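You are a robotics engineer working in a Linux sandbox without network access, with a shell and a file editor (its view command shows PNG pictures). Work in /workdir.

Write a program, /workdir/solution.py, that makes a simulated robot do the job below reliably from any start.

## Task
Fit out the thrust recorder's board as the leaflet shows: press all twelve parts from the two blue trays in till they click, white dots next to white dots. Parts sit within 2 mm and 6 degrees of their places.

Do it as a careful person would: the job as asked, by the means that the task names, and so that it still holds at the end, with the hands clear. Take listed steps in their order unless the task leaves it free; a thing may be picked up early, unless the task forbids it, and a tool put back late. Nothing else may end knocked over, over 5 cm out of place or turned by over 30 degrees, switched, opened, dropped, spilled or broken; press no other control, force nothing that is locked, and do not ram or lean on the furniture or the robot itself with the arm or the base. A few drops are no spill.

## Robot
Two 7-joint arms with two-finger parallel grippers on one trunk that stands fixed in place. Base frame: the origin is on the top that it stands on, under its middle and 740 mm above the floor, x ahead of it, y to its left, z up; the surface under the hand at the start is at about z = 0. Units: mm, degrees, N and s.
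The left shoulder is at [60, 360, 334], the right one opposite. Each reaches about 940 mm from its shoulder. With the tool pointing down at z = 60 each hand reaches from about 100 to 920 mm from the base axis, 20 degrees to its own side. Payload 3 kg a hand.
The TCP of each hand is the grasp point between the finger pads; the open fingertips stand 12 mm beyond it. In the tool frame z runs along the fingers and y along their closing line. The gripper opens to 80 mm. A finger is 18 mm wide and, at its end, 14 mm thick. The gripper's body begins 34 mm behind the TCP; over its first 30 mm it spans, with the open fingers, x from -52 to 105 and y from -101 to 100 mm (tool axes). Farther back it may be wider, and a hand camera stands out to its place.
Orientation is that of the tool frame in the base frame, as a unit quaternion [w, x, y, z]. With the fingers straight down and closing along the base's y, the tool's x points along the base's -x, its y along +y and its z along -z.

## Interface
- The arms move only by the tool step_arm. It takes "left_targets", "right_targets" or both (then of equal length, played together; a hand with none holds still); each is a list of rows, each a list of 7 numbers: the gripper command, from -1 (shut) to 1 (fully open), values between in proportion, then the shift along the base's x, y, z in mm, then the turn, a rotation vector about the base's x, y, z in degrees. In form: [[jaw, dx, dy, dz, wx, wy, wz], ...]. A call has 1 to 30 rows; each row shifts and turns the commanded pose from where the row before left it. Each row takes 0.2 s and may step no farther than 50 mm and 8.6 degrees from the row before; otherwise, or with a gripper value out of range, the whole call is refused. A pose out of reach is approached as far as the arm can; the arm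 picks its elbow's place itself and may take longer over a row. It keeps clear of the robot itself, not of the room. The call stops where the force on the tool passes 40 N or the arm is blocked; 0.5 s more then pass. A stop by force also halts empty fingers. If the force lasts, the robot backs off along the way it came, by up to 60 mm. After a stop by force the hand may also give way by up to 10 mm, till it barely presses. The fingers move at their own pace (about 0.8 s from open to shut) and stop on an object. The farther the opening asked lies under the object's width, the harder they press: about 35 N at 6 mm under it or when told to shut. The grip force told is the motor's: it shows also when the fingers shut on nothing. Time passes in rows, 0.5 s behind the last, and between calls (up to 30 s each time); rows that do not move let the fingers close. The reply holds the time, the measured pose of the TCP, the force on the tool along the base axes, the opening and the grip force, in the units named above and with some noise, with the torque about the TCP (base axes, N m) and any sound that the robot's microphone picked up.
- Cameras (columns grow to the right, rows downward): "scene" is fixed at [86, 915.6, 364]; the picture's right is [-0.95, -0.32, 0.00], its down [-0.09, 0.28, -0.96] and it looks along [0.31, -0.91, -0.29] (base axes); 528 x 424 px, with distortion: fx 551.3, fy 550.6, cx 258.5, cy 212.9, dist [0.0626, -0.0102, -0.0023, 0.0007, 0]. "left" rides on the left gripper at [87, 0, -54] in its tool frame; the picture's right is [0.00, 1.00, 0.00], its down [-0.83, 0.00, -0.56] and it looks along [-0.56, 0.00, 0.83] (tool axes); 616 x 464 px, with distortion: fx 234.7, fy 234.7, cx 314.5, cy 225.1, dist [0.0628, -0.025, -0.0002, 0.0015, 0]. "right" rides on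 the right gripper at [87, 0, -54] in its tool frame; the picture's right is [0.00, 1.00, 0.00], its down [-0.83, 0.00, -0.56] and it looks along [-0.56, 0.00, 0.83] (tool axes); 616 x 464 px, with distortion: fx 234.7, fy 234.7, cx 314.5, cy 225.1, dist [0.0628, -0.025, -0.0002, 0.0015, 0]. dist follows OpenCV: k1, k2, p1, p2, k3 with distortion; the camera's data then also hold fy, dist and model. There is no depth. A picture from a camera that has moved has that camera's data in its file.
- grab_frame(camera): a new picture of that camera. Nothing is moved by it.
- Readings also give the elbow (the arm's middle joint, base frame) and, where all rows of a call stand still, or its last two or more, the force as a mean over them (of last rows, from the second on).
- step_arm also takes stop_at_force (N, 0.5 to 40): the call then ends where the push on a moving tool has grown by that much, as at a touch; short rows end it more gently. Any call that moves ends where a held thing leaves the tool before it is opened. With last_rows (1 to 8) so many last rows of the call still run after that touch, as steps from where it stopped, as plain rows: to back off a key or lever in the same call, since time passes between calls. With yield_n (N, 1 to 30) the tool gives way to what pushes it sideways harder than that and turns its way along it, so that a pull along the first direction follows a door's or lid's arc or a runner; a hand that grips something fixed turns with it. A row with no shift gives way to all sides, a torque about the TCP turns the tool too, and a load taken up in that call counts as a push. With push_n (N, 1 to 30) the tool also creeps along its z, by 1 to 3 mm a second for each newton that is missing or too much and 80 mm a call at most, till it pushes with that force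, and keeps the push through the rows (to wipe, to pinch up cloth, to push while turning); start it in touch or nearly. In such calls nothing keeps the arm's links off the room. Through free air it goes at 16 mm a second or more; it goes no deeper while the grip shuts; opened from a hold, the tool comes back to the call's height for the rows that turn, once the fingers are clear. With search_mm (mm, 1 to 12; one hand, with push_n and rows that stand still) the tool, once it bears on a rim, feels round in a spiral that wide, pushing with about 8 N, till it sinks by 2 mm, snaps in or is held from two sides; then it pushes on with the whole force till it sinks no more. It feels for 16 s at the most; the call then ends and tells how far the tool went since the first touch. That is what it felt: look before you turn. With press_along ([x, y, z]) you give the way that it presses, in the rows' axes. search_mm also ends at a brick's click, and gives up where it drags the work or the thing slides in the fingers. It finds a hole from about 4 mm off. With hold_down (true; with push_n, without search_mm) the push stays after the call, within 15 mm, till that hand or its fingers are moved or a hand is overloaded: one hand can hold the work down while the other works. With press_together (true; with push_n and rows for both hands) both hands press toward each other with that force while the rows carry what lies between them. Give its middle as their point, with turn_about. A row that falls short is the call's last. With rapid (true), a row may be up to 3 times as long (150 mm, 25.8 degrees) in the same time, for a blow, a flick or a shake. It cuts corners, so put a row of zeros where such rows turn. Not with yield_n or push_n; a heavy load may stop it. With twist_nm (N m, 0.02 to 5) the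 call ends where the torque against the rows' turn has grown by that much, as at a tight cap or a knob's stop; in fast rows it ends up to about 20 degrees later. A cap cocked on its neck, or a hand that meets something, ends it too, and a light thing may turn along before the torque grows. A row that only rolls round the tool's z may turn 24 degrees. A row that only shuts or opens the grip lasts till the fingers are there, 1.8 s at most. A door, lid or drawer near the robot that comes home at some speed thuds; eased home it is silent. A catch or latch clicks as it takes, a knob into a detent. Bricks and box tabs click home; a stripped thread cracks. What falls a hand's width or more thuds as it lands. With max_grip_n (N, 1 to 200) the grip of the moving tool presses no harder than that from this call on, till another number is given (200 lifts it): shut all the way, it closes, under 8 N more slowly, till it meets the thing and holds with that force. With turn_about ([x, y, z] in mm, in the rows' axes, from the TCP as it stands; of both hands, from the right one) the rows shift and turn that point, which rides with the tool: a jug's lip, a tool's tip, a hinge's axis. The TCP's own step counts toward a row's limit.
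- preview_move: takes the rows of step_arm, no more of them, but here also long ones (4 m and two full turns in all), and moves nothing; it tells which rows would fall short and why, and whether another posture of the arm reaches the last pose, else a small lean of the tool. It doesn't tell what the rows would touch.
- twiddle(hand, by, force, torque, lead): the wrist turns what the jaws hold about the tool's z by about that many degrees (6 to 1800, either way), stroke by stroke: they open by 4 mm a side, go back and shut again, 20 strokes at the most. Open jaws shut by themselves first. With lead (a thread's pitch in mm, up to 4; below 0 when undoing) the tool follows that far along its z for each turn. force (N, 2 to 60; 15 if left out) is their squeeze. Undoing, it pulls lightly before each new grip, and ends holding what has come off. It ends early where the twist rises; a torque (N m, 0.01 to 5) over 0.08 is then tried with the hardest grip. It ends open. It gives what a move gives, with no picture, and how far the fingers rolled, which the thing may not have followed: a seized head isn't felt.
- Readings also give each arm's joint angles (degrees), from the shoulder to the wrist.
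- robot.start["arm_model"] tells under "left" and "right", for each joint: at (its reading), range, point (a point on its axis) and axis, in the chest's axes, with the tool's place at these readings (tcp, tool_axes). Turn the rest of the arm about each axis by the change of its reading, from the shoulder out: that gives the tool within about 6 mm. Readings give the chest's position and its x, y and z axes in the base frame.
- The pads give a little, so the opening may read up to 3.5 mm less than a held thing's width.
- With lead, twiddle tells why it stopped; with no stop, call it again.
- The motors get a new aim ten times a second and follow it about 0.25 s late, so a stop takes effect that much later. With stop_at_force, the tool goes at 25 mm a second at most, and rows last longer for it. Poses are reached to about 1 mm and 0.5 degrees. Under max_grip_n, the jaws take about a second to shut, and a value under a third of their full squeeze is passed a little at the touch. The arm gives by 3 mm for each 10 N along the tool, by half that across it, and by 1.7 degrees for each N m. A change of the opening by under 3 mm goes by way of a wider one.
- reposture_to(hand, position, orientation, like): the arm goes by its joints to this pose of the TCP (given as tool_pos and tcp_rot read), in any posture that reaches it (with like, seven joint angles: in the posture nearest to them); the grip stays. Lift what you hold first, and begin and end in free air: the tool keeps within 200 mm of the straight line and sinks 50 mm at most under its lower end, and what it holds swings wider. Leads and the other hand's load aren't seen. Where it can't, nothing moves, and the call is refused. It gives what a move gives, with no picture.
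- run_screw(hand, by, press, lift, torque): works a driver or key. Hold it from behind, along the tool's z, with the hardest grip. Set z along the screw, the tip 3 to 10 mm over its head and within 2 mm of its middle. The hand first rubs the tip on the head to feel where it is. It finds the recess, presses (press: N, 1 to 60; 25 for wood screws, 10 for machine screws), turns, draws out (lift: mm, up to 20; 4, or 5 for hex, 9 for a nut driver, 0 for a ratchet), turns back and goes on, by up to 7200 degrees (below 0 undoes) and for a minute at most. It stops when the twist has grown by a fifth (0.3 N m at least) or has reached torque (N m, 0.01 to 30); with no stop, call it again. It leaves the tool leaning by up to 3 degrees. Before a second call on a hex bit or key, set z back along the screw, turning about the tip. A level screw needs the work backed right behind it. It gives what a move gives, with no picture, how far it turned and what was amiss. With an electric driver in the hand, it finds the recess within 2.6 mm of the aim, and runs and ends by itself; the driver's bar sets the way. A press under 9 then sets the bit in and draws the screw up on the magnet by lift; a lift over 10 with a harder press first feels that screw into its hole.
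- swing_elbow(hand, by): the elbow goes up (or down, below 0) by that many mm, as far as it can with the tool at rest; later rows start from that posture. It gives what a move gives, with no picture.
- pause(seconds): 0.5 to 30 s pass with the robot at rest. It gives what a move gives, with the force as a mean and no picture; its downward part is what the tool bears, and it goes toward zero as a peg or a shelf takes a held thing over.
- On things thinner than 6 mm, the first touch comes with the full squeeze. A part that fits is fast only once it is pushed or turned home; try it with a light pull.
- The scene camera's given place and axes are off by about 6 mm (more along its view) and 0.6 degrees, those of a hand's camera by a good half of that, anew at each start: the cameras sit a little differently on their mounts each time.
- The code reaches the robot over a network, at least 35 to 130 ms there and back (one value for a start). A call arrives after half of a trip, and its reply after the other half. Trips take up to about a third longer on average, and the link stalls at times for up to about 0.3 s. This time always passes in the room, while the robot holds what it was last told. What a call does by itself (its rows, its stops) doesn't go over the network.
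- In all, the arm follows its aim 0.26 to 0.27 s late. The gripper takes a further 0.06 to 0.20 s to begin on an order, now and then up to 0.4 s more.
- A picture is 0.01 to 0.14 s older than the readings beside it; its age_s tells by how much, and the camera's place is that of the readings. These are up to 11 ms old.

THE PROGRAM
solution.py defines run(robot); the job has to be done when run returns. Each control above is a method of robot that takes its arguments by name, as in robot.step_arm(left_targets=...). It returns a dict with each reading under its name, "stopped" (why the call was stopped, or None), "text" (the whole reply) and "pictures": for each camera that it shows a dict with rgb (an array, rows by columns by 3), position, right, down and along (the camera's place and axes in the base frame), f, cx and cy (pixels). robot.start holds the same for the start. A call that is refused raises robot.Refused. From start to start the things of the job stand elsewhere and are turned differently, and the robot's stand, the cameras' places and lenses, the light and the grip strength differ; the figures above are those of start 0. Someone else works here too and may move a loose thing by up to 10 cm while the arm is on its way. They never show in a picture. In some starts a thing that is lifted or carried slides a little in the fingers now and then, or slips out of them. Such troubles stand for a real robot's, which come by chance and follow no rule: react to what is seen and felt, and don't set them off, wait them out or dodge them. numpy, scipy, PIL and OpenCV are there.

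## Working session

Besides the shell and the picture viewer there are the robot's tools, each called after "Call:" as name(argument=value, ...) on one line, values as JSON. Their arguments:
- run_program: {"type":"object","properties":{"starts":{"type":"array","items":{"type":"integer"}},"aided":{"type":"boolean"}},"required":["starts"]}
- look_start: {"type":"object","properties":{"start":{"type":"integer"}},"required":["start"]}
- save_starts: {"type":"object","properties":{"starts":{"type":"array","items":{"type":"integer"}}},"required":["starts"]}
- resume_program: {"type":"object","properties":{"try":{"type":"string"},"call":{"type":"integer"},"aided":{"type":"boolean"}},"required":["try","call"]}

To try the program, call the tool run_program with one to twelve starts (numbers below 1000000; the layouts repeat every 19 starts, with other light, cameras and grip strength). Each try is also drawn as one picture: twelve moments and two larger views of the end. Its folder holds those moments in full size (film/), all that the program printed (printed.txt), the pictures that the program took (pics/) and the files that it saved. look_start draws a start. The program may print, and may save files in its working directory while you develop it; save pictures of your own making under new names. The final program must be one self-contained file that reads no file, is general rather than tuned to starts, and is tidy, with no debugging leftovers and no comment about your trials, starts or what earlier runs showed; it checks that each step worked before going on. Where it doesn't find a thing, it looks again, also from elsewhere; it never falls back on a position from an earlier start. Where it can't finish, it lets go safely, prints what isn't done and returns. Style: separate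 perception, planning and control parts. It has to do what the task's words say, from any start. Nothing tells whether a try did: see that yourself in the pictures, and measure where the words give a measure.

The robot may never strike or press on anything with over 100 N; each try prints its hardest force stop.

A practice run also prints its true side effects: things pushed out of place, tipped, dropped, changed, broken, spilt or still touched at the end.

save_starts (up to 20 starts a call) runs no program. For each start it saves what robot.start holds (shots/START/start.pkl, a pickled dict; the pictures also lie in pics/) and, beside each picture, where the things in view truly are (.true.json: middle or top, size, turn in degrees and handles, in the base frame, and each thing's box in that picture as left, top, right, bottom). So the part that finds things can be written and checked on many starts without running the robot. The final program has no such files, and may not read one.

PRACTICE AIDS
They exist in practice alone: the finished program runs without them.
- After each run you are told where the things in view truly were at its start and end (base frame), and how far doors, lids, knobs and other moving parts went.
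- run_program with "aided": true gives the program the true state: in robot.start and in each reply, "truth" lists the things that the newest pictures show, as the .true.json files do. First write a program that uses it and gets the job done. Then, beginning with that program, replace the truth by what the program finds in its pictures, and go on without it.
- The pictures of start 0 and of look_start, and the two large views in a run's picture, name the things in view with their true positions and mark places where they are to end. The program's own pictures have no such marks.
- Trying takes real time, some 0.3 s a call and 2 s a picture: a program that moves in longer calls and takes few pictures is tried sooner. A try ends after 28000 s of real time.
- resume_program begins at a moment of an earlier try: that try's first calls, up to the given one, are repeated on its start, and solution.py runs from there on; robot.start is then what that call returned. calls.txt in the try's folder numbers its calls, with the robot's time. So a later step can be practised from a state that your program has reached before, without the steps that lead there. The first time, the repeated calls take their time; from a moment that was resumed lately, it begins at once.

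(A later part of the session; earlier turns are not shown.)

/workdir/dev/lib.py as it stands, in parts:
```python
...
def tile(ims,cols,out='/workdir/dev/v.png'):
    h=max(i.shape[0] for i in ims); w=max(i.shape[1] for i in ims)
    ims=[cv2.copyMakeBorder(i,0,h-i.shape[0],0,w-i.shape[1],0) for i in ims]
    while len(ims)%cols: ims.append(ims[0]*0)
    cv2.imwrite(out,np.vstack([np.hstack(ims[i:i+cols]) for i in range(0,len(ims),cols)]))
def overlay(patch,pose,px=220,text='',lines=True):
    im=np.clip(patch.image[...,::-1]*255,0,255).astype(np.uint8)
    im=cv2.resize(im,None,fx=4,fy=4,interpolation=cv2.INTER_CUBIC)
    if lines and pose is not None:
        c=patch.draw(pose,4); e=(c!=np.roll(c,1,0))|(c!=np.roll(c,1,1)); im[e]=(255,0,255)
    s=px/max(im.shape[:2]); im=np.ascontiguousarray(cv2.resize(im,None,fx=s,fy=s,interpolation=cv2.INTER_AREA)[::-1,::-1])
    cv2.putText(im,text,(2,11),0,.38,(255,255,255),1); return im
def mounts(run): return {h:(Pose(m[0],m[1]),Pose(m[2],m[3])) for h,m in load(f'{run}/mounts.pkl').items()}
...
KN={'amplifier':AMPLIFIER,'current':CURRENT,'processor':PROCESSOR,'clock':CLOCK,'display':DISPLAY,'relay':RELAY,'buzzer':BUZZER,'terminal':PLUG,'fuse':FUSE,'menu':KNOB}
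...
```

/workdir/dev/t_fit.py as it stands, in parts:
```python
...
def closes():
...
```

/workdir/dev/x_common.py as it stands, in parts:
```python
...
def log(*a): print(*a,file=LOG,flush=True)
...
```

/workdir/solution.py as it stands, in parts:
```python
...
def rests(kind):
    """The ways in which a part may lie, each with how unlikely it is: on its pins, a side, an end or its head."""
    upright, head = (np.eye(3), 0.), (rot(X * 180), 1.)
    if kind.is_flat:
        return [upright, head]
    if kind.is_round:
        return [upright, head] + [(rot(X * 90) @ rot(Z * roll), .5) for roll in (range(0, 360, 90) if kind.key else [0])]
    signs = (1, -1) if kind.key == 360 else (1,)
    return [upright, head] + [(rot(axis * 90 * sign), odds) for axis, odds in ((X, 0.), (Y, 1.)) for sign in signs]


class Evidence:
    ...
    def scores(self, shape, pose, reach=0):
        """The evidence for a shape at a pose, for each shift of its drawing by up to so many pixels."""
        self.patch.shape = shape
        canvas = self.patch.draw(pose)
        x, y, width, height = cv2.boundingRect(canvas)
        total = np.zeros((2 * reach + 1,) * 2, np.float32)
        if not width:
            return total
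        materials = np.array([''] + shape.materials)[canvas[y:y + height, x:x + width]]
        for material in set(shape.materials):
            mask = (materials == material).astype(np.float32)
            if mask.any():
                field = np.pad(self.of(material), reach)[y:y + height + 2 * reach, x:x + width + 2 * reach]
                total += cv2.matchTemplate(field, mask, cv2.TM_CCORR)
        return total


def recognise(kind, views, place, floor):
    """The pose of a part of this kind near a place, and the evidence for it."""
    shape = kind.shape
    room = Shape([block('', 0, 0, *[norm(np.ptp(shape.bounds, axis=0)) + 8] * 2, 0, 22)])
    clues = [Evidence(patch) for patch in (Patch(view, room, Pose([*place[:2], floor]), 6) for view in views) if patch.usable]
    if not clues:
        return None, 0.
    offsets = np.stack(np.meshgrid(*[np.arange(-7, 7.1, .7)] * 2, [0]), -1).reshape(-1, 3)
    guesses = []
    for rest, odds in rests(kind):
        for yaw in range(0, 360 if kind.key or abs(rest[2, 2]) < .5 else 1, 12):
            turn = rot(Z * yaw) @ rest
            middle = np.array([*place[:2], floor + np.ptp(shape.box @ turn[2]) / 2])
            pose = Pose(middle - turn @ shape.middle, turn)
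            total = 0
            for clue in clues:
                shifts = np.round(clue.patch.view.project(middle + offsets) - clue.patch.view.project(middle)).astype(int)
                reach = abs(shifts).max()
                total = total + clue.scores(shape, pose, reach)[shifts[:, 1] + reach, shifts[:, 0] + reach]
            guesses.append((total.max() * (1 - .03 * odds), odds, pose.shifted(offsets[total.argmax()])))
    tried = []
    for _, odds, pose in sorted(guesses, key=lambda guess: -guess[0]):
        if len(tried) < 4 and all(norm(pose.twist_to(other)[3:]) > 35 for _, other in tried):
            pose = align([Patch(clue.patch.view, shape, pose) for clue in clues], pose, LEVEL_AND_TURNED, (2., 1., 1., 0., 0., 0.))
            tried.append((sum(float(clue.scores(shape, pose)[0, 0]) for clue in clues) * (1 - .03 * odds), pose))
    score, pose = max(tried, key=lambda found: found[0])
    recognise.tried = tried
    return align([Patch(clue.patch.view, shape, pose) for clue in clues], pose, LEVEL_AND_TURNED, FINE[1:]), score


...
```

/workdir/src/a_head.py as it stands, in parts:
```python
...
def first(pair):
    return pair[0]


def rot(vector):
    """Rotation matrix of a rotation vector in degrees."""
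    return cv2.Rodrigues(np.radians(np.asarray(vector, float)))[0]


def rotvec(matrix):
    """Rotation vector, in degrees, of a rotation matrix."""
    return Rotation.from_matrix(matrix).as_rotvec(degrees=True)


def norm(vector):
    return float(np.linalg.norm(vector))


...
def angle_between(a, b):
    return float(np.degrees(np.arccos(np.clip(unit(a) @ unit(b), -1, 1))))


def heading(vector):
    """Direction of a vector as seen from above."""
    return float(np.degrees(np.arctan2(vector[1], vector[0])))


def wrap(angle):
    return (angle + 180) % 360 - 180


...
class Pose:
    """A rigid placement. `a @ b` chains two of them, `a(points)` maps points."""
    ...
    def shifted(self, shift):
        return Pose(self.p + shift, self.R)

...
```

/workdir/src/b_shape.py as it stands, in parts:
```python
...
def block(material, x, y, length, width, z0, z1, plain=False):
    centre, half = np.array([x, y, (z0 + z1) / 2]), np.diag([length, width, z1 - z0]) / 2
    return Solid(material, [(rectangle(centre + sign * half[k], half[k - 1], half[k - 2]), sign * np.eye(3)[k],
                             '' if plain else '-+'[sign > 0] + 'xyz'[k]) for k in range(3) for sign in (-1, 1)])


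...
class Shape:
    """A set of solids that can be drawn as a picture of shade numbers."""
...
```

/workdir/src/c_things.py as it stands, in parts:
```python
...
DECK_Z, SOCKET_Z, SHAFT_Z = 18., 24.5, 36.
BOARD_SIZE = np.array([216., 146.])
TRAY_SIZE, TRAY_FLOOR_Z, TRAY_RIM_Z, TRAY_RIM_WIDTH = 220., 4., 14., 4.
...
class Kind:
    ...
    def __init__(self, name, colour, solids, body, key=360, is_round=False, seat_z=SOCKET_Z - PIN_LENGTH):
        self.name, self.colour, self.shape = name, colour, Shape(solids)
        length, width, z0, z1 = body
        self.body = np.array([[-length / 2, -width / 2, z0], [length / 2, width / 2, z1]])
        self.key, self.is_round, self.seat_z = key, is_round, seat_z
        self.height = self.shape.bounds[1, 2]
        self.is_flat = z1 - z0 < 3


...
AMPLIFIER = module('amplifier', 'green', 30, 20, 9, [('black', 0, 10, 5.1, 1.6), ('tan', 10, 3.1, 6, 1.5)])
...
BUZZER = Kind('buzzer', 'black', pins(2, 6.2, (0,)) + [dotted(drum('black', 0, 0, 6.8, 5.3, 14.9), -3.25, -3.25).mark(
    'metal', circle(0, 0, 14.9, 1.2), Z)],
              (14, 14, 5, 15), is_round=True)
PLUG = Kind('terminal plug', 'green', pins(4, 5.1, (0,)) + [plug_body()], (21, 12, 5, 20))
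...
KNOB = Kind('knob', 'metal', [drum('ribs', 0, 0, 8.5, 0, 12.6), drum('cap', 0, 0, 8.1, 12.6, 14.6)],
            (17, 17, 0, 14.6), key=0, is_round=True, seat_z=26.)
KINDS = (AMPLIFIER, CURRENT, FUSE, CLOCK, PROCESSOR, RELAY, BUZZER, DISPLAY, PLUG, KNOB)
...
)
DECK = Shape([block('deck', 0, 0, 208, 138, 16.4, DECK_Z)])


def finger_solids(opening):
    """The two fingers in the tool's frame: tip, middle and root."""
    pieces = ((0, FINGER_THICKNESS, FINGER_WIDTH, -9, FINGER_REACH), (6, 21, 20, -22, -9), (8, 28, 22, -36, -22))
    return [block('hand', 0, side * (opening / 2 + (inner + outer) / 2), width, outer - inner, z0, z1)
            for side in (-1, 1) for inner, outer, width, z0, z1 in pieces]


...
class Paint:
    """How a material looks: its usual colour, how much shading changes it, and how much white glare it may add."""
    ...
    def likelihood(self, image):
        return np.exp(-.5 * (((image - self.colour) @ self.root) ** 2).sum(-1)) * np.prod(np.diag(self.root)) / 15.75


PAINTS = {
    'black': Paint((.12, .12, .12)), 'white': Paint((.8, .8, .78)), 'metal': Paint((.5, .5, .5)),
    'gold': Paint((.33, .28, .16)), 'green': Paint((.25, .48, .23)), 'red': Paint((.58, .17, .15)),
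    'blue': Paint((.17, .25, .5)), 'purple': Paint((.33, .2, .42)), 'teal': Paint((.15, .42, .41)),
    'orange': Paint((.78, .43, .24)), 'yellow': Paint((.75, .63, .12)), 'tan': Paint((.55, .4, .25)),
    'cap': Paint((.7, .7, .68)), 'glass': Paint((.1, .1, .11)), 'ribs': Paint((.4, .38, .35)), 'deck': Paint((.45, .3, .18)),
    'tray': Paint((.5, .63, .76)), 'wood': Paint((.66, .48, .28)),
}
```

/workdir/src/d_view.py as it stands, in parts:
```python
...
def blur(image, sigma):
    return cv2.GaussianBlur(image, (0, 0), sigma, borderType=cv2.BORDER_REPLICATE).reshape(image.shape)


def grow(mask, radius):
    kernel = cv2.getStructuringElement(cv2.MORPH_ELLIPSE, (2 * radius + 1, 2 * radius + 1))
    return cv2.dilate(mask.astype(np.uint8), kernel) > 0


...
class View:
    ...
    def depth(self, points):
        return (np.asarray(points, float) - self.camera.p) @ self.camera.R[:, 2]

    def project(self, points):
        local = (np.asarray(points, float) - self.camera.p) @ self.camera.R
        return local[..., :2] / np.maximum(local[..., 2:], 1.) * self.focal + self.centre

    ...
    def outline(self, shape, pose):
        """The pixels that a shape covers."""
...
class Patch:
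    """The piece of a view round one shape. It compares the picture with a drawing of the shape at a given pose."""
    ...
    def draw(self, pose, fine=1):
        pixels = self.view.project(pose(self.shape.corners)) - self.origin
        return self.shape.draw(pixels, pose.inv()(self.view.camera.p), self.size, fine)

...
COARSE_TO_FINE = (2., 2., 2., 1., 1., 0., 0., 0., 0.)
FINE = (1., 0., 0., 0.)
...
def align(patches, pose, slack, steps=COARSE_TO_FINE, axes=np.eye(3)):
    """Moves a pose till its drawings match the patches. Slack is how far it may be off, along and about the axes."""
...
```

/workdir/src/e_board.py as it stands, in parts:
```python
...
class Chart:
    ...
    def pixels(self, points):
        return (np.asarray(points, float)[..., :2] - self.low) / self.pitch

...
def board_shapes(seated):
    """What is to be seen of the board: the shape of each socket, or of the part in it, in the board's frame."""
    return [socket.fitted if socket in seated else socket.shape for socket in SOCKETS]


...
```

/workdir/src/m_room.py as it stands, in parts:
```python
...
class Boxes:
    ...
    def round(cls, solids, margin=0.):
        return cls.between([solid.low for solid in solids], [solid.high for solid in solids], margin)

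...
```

View /workdir/dev/v.png

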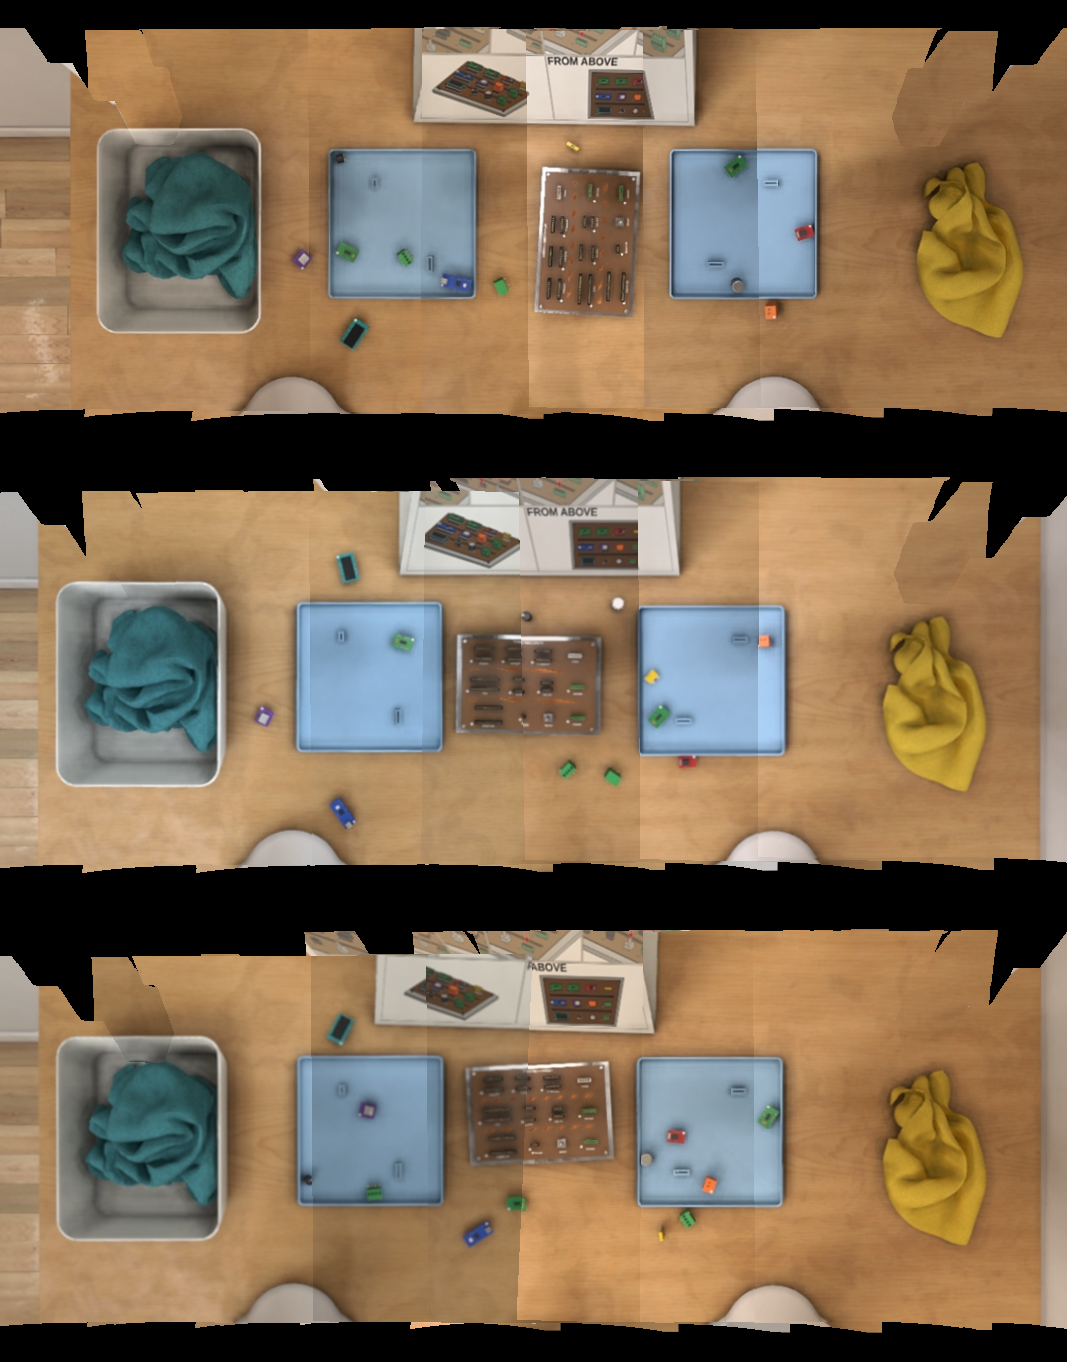

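```bash
cd /workdir && export OMP_NUM_THREADS=1 OPENBLAS_NUM_THREADS=1 && python3 - <<'E'
s=open('src/c_things.py').read()
i=s.index('PAINTS = {')
s=s[:i]+'''PAINTS = {
    'white': Paint((.91, .88, .85), .14, .02, .04), 'metal': Paint((.74, .71, .7), .1, .24, .04),
    'cap': Paint((.71, .68, .64), .05, .22, .03), 'ribs': Paint((.33, .28, .23), .3, .05, .2),
    'black': Paint((.22, .21, .2), .05, .08, .07), 'glass': Paint((.16, .16, .17), .05, .12, .03),
    'gold': Paint((.36, .33, .24), .33, .07, .2), 'tan': Paint((.64, .53, .35), .19, .04, .04),
    'green': Paint((.29, .54, .33), .2, .08, .05), 'red': Paint((.62, .27, .25), .2, .15, .03),
    'blue': Paint((.26, .34, .59), .17, .08, .03), 'purple': Paint((.39, .29, .49), .15, .09, .05),
    'teal': Paint((.27, .5, .49), .23, .13, .03), 'orange': Paint((.84, .44, .24), .24, .1, .03),
    'yellow': Paint((.86, .72, .23), .25, .13, .03), 'deck': Paint((.47, .32, .22), .2, .06, .04),
    'tray': Paint((.52, .64, .73), .2, .07, .02), 'wood': Paint((.62, .47, .31), .2, .05, .02),
}
'''
s=s.replace('''DECK = Shape([block('deck', 0, 0, 208, 138, 16.4, DECK_Z)])
''','''DECK = Shape([block('deck', 0, 0, 208, 138, 16.4, DECK_Z)])
BOARD_BASE = Shape([block('metal', 0, 0, *BOARD_SIZE, 0, DECK_Z)])
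TRAY = Shape([block('tray', 0, 0, TRAY_SIZE, TRAY_SIZE, 0, TRAY_FLOOR_Z)]
             + [block('tray', *(axis * sign * (TRAY_SIZE - TRAY_RIM_WIDTH) / 2),
                      *(TRAY_SIZE - axis * (TRAY_SIZE - TRAY_RIM_WIDTH)), TRAY_FLOOR_Z, TRAY_RIM_Z)
                for axis in np.eye(2) for sign in (1, -1)])
LEAFLET_WIDTH, LEAFLET_DEPTH, LEAFLET_LEAN = 420., 193., Pose(R=rot(Y * 31))
LEAFLET = Shape([block('white', 90, 0, 180, LEAFLET_WIDTH, 0, 310)])
''')
open('src/c_things.py','w').write(s)
E
cat > src/f_parts.py <<'E'


# ======================================================================================================================
# Perception: a close look at a part
# ======================================================================================================================

def in_plain_light(view, hidden):
    """A view as it would be in even light, judged by the table and the trays where they are not hidden."""
    red, green, blue = np.moveaxis(view.rgb + 1e-3, -1, 0)
    wood = (1.1 * green < red) & (red < 1.6 * green) & (.45 * green < blue) & (blue < .85 * green)
    tray = (1.2 * red < blue) & (blue < 1.9 * red) & (1.1 * red < green) & (1.04 * green < blue)
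    weight = (((wood | tray) & view.clear & ~hidden) + 1e-4).astype(np.float32)
    level = green / np.where(tray, PAINTS['tray'].colour[1], PAINTS['wood'].colour[1]).astype(np.float32)
    sums = cv2.resize(np.dstack([level * weight, weight]), None, fx=.125, fy=.125, interpolation=cv2.INTER_AREA)
    sums = blur(sums, 3.) + .03 * blur(sums, 12.)
    plain = copy.copy(view)
    plain.rgb = view.rgb / cv2.resize(sums[..., 0] / sums[..., 1], view.size[::-1])[..., None]
    return plain


def rests(kind):
    """The ways in which a part may lie, each with how unlikely it is: on its pins, a side, an end or its head."""
    upright, head = (np.eye(3), 0.), (rot(X * 180), 1.)
    if kind.is_flat:
        return [upright, head] + [(rot(X * 70 * sign), 2.) for sign in (1, -1)]
    if kind.is_round:
        rolls = range(0, 360, 90) if kind.key else [0]
        return [upright, head] + [(rot(X * 90) @ rot(Z * roll), .5) for roll in rolls]
    signs = (1, -1) if kind.key == 360 else (1,)
    return [upright, head] + [(rot(axis * 90 * sign), odds) for axis, odds in ((X, 0.), (Y, 1.)) for sign in signs]


def lowest(kind, pose):
    """The height of a part's lowest point."""
    return float(pose(kind.shape.corners)[:, 2].min())


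class Evidence:
    """For the pixels round a place, how much better each material explains them than what is known to be there."""

    FLOOR = .3

    def __init__(self, view, place, radius, known):
        self.patch = Patch(view, Shape([block('', 0, 0, 2 * radius, 2 * radius, -14, 18)]), Pose(place), 4)
        self.view, self.usable, self.maps = view, self.patch.usable, {}
        if self.usable:
            self.ground = sum(PAINTS[name].likelihood(self.patch.image) for name in ('wood', 'tray')) / 2
            for shape, pose in known:
                for material, mask in self.masks(shape, pose):
                    self.ground = np.maximum(self.ground, grow(mask, 1) * PAINTS[material].likelihood(self.patch.image))

    def masks(self, shape, pose):
        """For each material of a shape, the pixels that it covers."""
        if self.view.depth(pose(shape.box)).min() < 20:
            return []
        self.patch.shape = shape
        names = sorted(set(shape.materials))
        canvas = np.array([0] + [names.index(name) + 1 for name in shape.materials], np.uint8)[self.patch.draw(pose)]
        return [(names[number - 1], canvas == number) for number in np.flatnonzero(np.bincount(canvas.ravel())) if number]

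    def of(self, material):
        if material not in self.maps:
            odds = (PAINTS[material].likelihood(self.patch.image) + self.FLOOR) / (self.ground + self.FLOOR)
            self.maps[material] = (np.log(odds) * self.patch.clear).astype(np.float32)
        return self.maps[material]

    def scores(self, shape, pose, reach):
        """The evidence for a shape at a pose, for each shift of its drawing by up to so many pixels."""
        total = np.zeros((2 * reach + 1,) * 2, np.float32)
        for material, mask in self.masks(shape, pose):
            x, y, width, height = cv2.boundingRect(mask.astype(np.uint8))
            field = np.pad(self.of(material), reach)[y:y + height + 2 * reach, x:x + width + 2 * reach]
            total += cv2.matchTemplate(field, mask[y:y + height, x:x + width].astype(np.float32), cv2.TM_CCORR)
        return total


def weigh(clues, shape, pose):
    """The evidence for a shape at a pose: in all, and for each pixel that it covers."""
    layers = [clue.of(material)[mask & clue.patch.clear] for clue in clues for material, mask in clue.masks(shape, pose)]
    total = float(sum(layer.sum() for layer in layers))
    return total, total / max(sum(layer.size for layer in layers), 100)


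def fit_part(kind, views, pose, slack, steps=COARSE_TO_FINE, axes=np.eye(3)):
    return align([Patch(view, kind.shape, pose) for view in views], pose, np.array(slack, float), steps, axes)


def rough_poses(kind, clues, place, floor, reach):
    """For every way of lying and every turn, the best place near the given one; the likeliest first."""
    shape, span = kind.shape, np.arange(-reach, reach + .1, .7)
    offsets = np.stack(np.meshgrid(span, span, [0, 2, 4, 6.5, 9, 12]), -1).reshape(-1, 3)
    guesses = []
    for rest, odds in rests(kind):
        middle = np.array([*place[:2], floor - lowest(kind, Pose(-rest @ shape.middle, rest))])
        shifts = [np.round(clue.view.project(middle + offsets) - clue.view.project(middle)).astype(int) for clue in clues]
        for yaw in range(0, 360 if kind.key or abs(rest[2, 2]) < .5 else 1, 12):
            turn = rot(Z * yaw) @ rest
            pose, total = Pose(middle - turn @ shape.middle, turn), 0
            for clue, shift in zip(clues, shifts):
                most = abs(shift).max()
                total = total + clue.scores(shape, pose, most)[shift[:, 1] + most, shift[:, 0] + most]
            guesses.append((total.max() * (1 - .03 * odds), odds, pose.shifted(offsets[total.argmax()])))
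    return sorted(guesses, key=first, reverse=True)


def recognise(kinds, views, place, floor, known, reach=7):
    """Which of the kinds lies near a place and how, by views in plain light: (evidence a pixel, kind, pose)."""
    radius = max(kind.radius for kind in kinds) + reach
    clues = [Evidence(view, [*place[:2], floor + 10], radius, known) for view in views]
    clues = [clue for clue in clues if clue.usable]
    if not clues:
        return 0., None, None
    tried = []
    for kind in kinds:
        starts = []
        for _, odds, pose in rough_poses(kind, clues, place, floor, reach):
            if len(starts) < 4 and all(kind.turn_between(pose, other) > 35 for other in starts):
                starts.append(pose)
                pose = fit_part(kind, views, pose, [4, 4, 3, 6, 6, 8], (2., 1., 1., 0., 0., 0.))
                tried.append((weigh(clues, kind.shape, pose)[0] * (1 - .03 * odds), kind, pose))
    _, kind, pose = max(tried, key=first)
    recognise.tried = tried
    pose = fit_part(kind, views, pose, [4, 4, 3, 8, 8, 8], FINE)
    return weigh(clues, kind.shape, pose)[1], kind, pose
E
python3 - <<'E'
s=open('/workdir/src/c_things.py').read()
s=s.replace('''        self.is_flat = z1 - z0 < 3
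''','''        self.radius = norm(np.ptp(self.shape.bounds, axis=0)) / 2
        self.is_flat = z1 - z0 < 3

    def spins(self):
        """The turns about its own axis after which the part looks and fits the same."""
        return [rot(Z * turn) for turn in range(0, 360, self.key)]

    def turn_between(self, one, two):
        return min(norm(rotvec(one.R @ spin @ two.R.T)) for spin in self.spins())
''').replace("key=0, is_round","key=15, is_round")
open('/workdir/src/c_things.py','w').write(s)
s=open('/workdir/src/f_parts.py').read()
s=s.replace("rolls = range(0, 360, 90) if kind.key else [0]","rolls = range(0, kind.key, 90)").replace("range(0, 360 if kind.key or abs(rest[2, 2]) < .5 else 1, 12)","range(0, kind.key if abs(rest[2, 2]) > .5 else 360, 12)")
open('/workdir/src/f_parts.py','w').write(s)
E
cd dev; cat > t_rec.py <<'E'
from lib import *
from t_fit import closes
only=sys.argv[1:]
ims=[]
for run,nm,fs,vs,t in closes():
    if only and nm not in only: continue
    kind=KN[nm]; kinds={'amplifier':(AMPLIFIER,PLUG),'terminal':(AMPLIFIER,PLUG),'buzzer':(BUZZER,KNOB),'menu':(BUZZER,KNOB)}.get(nm,(kind,))
    board=mounts(os.path.dirname(fs[0]))[vs[0].hand][1]
    vs=[in_plain_light(v,v.outline(BOARD_BASE,board)) for v in vs]
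    t0=time.time(); sc,k,pose=recognise(kinds,vs,np.array(t['centre'])+[3,-2,0],0.,[(DECK,board)]+[(s,board) for s in board_shapes(())])
    tr=sorted(recognise.tried,key=first,reverse=True); riv=[s for s,kk,p in tr if kk is not k or k.turn_between(p,pose)>30]
    e=pose(k.shape.middle)-t['centre']; dy=wrap(heading(pose.R[:,0])-t['yaw']); tl=angle_between(pose.R[:,2],Z)
    bad=k is not kind or norm(e)>2 or abs(tl-t['tilt'])>4 or (t['tilt']<20 and k is not KNOB and abs((dy+k.key/2)%k.key-k.key/2)>3)
    mar=1-riv[0]/tr[0][0] if riv else 1
    print(run,nm,k is kind,e,round(dy),round(tl),t['tilt'],'sc %.2f margin %.3f low %.1f t %.1f'%(sc,mar,lowest(k,pose),time.time()-t0),'BAD' if bad else '')
    if bad or mar<.01: ims+=[overlay(Patch(v,k.shape,pose),pose,150,run+nm) for v in vs]
if ims: tile(ims,10)
E
python3 t_rec.py > rec.txt; sort -k2,2 -s rec.txt | sed 's/  */ /g; s/\[ /[/g'
```

```text
t0 amplifier True [-1.37 -0.84 0.67] -1 4 0 sc 4.86 margin 0.116 low 3.7 t 3.1 
t0 amplifier True [-0.41 -0.96 -0.42] 0 1 0 sc 5.15 margin 0.124 low -0.9 t 2.9 
t4 amplifier True [-0.22 0.37 1.05] 0 5 0 sc 4.80 margin 0.123 low 3.7 t 3.3 BAD
t4 amplifier True [-1.86 -1.1 1.79] 3 28 0 sc 3.93 margin 0.039 low -3.8 t 2.2 BAD
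20 amplifier True [-0.06 1.54 0.31] 0 3 0 sc 4.87 margin 0.113 low 3.4 t 3.3 
20 amplifier True [-0.22 -0.29 0.65] 0 1 0 sc 5.42 margin 0.109 low 4.0 t 3.3 
21 amplifier True [1.27 0.54 -0.39] 0 1 0 sc 3.85 margin 0.125 low 3.1 t 2.2 
21 amplifier True [-0.2 0.09 0.5 ] 0 2 0 sc 5.09 margin 0.120 low 3.7 t 2.4 
22 amplifier True [-0.21 -0.36 0.56] 0 2 0 sc 4.52 margin 0.088 low 3.8 t 2.2 
22 amplifier True [-0.98 0.86 -0.18] 0 2 0 sc 5.33 margin 0.114 low -1.0 t 2.1 
23 amplifier True [-0.23 -0.09 0.87] 0 1 0 sc 4.37 margin 0.148 low 0.3 t 1.9 
27 amplifier True [1.2 0.72 0. ] 0 3 0 sc 5.28 margin 0.113 low 3.0 t 3.0 
27 amplifier True [-0.16 0.23 0.34] -1 2 0 sc 5.08 margin 0.112 low 3.6 t 1.9 
29 amplifier True [1.35 -1.04 0.15] 0 4 0 sc 5.29 margin 0.131 low -0.9 t 1.9 BAD
29 amplifier True [0.15 -0.12 0.36] 0 1 0 sc 5.40 margin 0.118 low 3.9 t 2.1 
33 amplifier True [1.16 1.23 -0.06] 0 3 0 sc 5.18 margin 0.121 low 2.9 t 2.1 
33 amplifier True [-0.8 -0.34 0.4 ] -1 2 0 sc 5.43 margin 0.111 low -0.3 t 2.2 
t0 buzzer True [-0.7 -1.87 4.15] 42 169 0 sc 3.00 margin 0.003 low 3.5 t 1.9 BAD
t4 buzzer True [1.01 -0.94 -0.18] -1 4 0 sc 5.22 margin 0.069 low 0.2 t 1.8 
20 buzzer True [0.49 0.84 -1.62] 0 90 90 sc 5.85 margin 0.001 low 2.5 t 1.6 
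21 buzzer True [1.42 0.25 -1.96] -1 1 0 sc 5.00 margin 0.111 low -1.4 t 1.2 BAD
22 buzzer True [-0.96 0.88 -1.53] 0 5 0 sc 5.10 margin 0.107 low 2.9 t 1.2 BAD
23 buzzer True [-0.46 1.02 -1.53] 2 5 0 sc 5.09 margin 0.111 low -1.0 t 1.2 BAD
27 buzzer True [0.92 1.39 -0.31] -1 8 0 sc 4.51 margin 0.078 low 4.1 t 1.2 BAD
29 buzzer True [1.89 -0.55 -0.55] -1 6 0 sc 4.30 margin 0.143 low 3.8 t 1.1 BAD
t4 clock True [0.27 -0.29 0.39] -1 3 1 sc 5.09 margin 0.233 low 5.6 t 1.5 
20 clock True [-0.34 2.48 0.67] 0 5 0 sc 3.44 margin 0.289 low -0.6 t 1.7 BAD
21 clock True [1.91 0.49 -0.09] -1 3 0 sc 5.24 margin 0.187 low -0.9 t 1.0 
22 clock True [-0.18 -0.35 0.26] -1 1 0 sc 5.16 margin 0.157 low -0.2 t 1.3 
23 clock True [-0.32 1.65 -0.49] 0 2 1 sc 5.25 margin 0.225 low 4.8 t 1.1 
27 clock True [-0.68 0.37 0.35] 0 4 0 sc 5.36 margin 0.221 low -0.6 t 0.9 BAD
29 clock True [1.23 0.25 0.35] 0 4 0 sc 5.12 margin 0.225 low 3.4 t 1.3 BAD
33 clock True [1.18 1.63 -0.72] -1 2 0 sc 5.25 margin 0.219 low -1.4 t 1.3 BAD
t0 current True [0.66 0.41 0.22] 0 1 0 sc 4.71 margin 0.342 low -0.2 t 1.3 
t4 current True [0.8 0.65 0.29] -1 5 0 sc 3.65 margin 0.333 low 3.1 t 1.1 BAD
20 current True [-0.41 0.13 1.01] 0 2 0 sc 4.37 margin 0.258 low 4.4 t 1.8 
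21 current True [1.81 1.06 0.09] -1 1 0 sc 5.00 margin 0.328 low -0.4 t 1.0 BAD
22 current True [-1.2 0.62 -0.26] 0 2 0 sc 4.85 margin 0.305 low 3.1 t 1.0 
23 current True [-0.3 -0.69 0.31] 0 2 0 sc 4.26 margin 0.341 low 3.5 t 1.1 
27 current True [0.11 0.09 0.52] 0 2 0 sc 4.37 margin 0.279 low -0.2 t 1.0 
29 current True [0.11 0.32 0.2 ] -1 4 0 sc 5.01 margin 0.322 low 3.1 t 1.2 BAD
33 current True [-0.51 0.18 0.34] 0 3 0 sc 4.83 margin 0.293 low 3.5 t 1.2 
t0 display True [-6.2 -5.43 10.79] 0 78 0 sc 0.21 margin 0.042 low 3.2 t 2.9 BAD
t4 display True [0.62 -0.68 -0.61] 0 2 0 sc 5.55 margin 0.124 low 3.4 t 2.4 
21 display True [1.96 0.31 -0.84] 0 1 0 sc 4.97 margin 0.086 low -0.7 t 1.6 BAD
22 display True [-1.18 1.03 -0.47] 0 0 0 sc 5.72 margin 0.088 low -0.2 t 2.0 
23 display True [-1.11 1.51 -1.14] 0 2 0 sc 5.14 margin 0.093 low 2.7 t 1.8 BAD
29 display True [0.58 -0.46 -1.44] 0 3 0 sc 5.19 margin 0.118 low -1.9 t 2.1 
33 display True [1.59 1.06 -1.74] -1 3 0 sc 5.39 margin 0.127 low 1.6 t 1.6 BAD
t0 fuse True [0.31 0.52 0.25] 0 87 87 sc 3.82 margin 0.325 low 4.1 t 0.8 
t4 fuse True [-0.41 0.5 0.3 ] -1 85 87 sc 3.59 margin 0.436 low 4.2 t 0.8 
20 fuse True [-0.41 -0.12 -0.66] -180 3 0 sc 3.14 margin 0.327 low -0.5 t 0.6 
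21 fuse True [-0.21 -0.02 0.4 ] 1 90 87 sc 4.17 margin 0.339 low 3.5 t 0.7 
22 fuse True [0.08 -0.04 -0.7 ] 180 2 0 sc 3.56 margin 0.181 low -0.5 t 0.4 
23 fuse True [-0.61 -0.79 0.98] -1 84 87 sc 4.08 margin 0.377 low 4.8 t 0.5 
27 fuse True [1.67 0.74 0.07] 0 92 87 sc 3.21 margin 0.332 low 3.2 t 0.6 BAD
29 fuse True [2.49 -1.6 0.15] -81 91 88 sc 3.74 margin 0.225 low -0.7 t 0.4 BAD
33 fuse True [1.84 0.89 -1.57] 1 4 0 sc 4.31 margin 0.217 low -1.6 t 0.5 BAD
t0 menu True [-0.91 -0.53 -0.62] -39 5 0 sc 3.29 margin 0.589 low -0.7 t 2.1 BAD
20 menu True [-0.02 1.65 -0.31] 17 5 0 sc 3.43 margin 0.600 low 3.6 t 1.7 BAD
21 menu True [-0.05 0.45 0.11] 110 4 0 sc 3.91 margin 0.731 low 0.3 t 1.2 
22 menu True [-2.78 -0.37 0.03] 152 13 0 sc 2.78 margin 0.927 low 3.0 t 1.1 BAD
23 menu True [-0.83 1.48 -1.61] -78 5 0 sc 4.72 margin 0.560 low -1.6 t 1.7 BAD
27 menu True [-0.22 0.77 0.79] -165 8 0 sc 3.62 margin 0.549 low 0.4 t 1.1 BAD
29 menu True [-0.08 -0.69 0.41] 178 9 0 sc 2.23 margin 0.542 low 3.8 t 1.2 BAD
33 menu True [-1.2 -0.54 -0.1 ] 138 9 0 sc 3.82 margin 0.649 low -0.6 t 1.3 BAD
t0 processor True [-0.11 0.09 -0.41] -1 4 0 sc 5.12 margin 0.325 low -1.6 t 2.6 BAD
20 processor True [0.03 1.36 0.19] 0 3 0 sc 4.01 margin 0.298 low 2.8 t 2.5 
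22 processor True [-1.19 0.56 -0.35] 1 5 0 sc 4.99 margin 0.393 low 1.6 t 1.4 BAD
23 processor True [0.18 -0.12 0.83] 0 2 0 sc 5.10 margin 0.210 low -0.1 t 1.5 
27 processor True [0.92 0.72 0.45] 0 3 0 sc 5.11 margin 0.315 low -0.8 t 2.2 
29 processor True [1.33 -1.2 -0.65] -1 1 0 sc 5.40 margin 0.329 low -1.3 t 1.4 
33 processor True [0.97 1.54 -0.34] 0 3 0 sc 5.04 margin 0.311 low -1.5 t 1.5 
t0 relay True [0.25 0.05 0.16] 1 2 0 sc 3.66 margin 0.065 low -0.2 t 1.4 
t4 relay True [0.82 -0.44 0.57] 0 1 0 sc 4.76 margin 0.048 low 0.2 t 1.4 
20 relay True [0.04 1.2 0.18] 1 3 0 sc 4.04 margin 0.071 low -0.4 t 1.3 
21 relay True [-0.72 -0.19 1.6 ] 0 5 0 sc 4.22 margin 0.044 low 4.7 t 0.9 BAD
22 relay True [0.36 -0.25 0.19] 0 1 0 sc 5.45 margin 0.046 low -0.2 t 1.3 
23 relay True [-1.52 1.18 -1. ] 0 3 0 sc 4.09 margin 0.061 low -1.6 t 1.0 BAD
27 relay True [0.42 -0.31 -0.79] 0 2 0 sc 4.42 margin 0.058 low 2.8 t 0.8 
29 relay True [-0.16 0.27 0.28] -1 1 0 sc 4.52 margin 0.039 low 3.9 t 1.0 
33 relay True [1.52 0.5 -0.69] 1 3 0 sc 5.27 margin 0.036 low -1.4 t 0.9 
t0 terminal True [0.49 0.74 -0.56] 0 92 90 sc 5.13 margin 0.077 low 3.1 t 3.3 
t0 terminal True [-0.34 -0.83 -0.38] 1 90 90 sc 5.13 margin 0.114 low 3.4 t 3.2 
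t4 terminal True [0.57 -1.1 -0.67] 0 92 90 sc 4.97 margin 0.019 low -0.9 t 2.9 
t4 terminal True [0.41 5.25 -0.38] -1 90 90 sc 4.41 margin 0.023 low -0.7 t 3.0 BAD
20 terminal True [0.4 1.44 -0.74] 0 90 90 sc 4.18 margin 0.006 low -0.9 t 3.2 
20 terminal True [-0.46 1.29 0.01] 0 91 90 sc 4.60 margin 0.007 low 3.8 t 2.9 
21 terminal True [-0.08 0.12 0.35] 1 91 90 sc 5.01 margin 0.035 low 0.3 t 2.7 
21 terminal True [-0.26 0.35 0. ] 180 92 90 sc 4.57 margin 0.017 low -0.2 t 2.0 
22 terminal True [0.7 -5.09 0.44] 180 91 90 sc 4.79 margin 0.008 low 0.0 t 2.1 BAD
22 terminal True [-1.38 -0.06 -1.22] -180 97 90 sc 5.05 margin 0.036 low 1.5 t 1.9 BAD
23 terminal True [0.1 4.91 0.27] 0 91 90 sc 4.68 margin 0.034 low 0.2 t 1.8 BAD
23 terminal True [-0.13 1.07 -0.73] 1 91 90 sc 4.62 margin 0.012 low -0.9 t 2.4 
27 terminal True [-0.26 -0. -0.15] 179 89 90 sc 4.28 margin 0.059 low -0.1 t 2.5 
29 terminal True [1.27 -1.61 -1.22] 179 84 90 sc 4.53 margin 0.043 low -1.8 t 2.0 BAD
29 terminal True [0.99 -0.02 0.28] 180 93 90 sc 4.66 margin 0.028 low 3.9 t 2.0 
33 terminal True [1.3 1.77 -1.16] 0 92 90 sc 4.69 margin 0.011 low -1.7 t 2.2 BAD
33 terminal True [1.08 0.93 -1.26] -1 88 90 sc 4.80 margin 0.047 low -2.1 t 2.3 
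```

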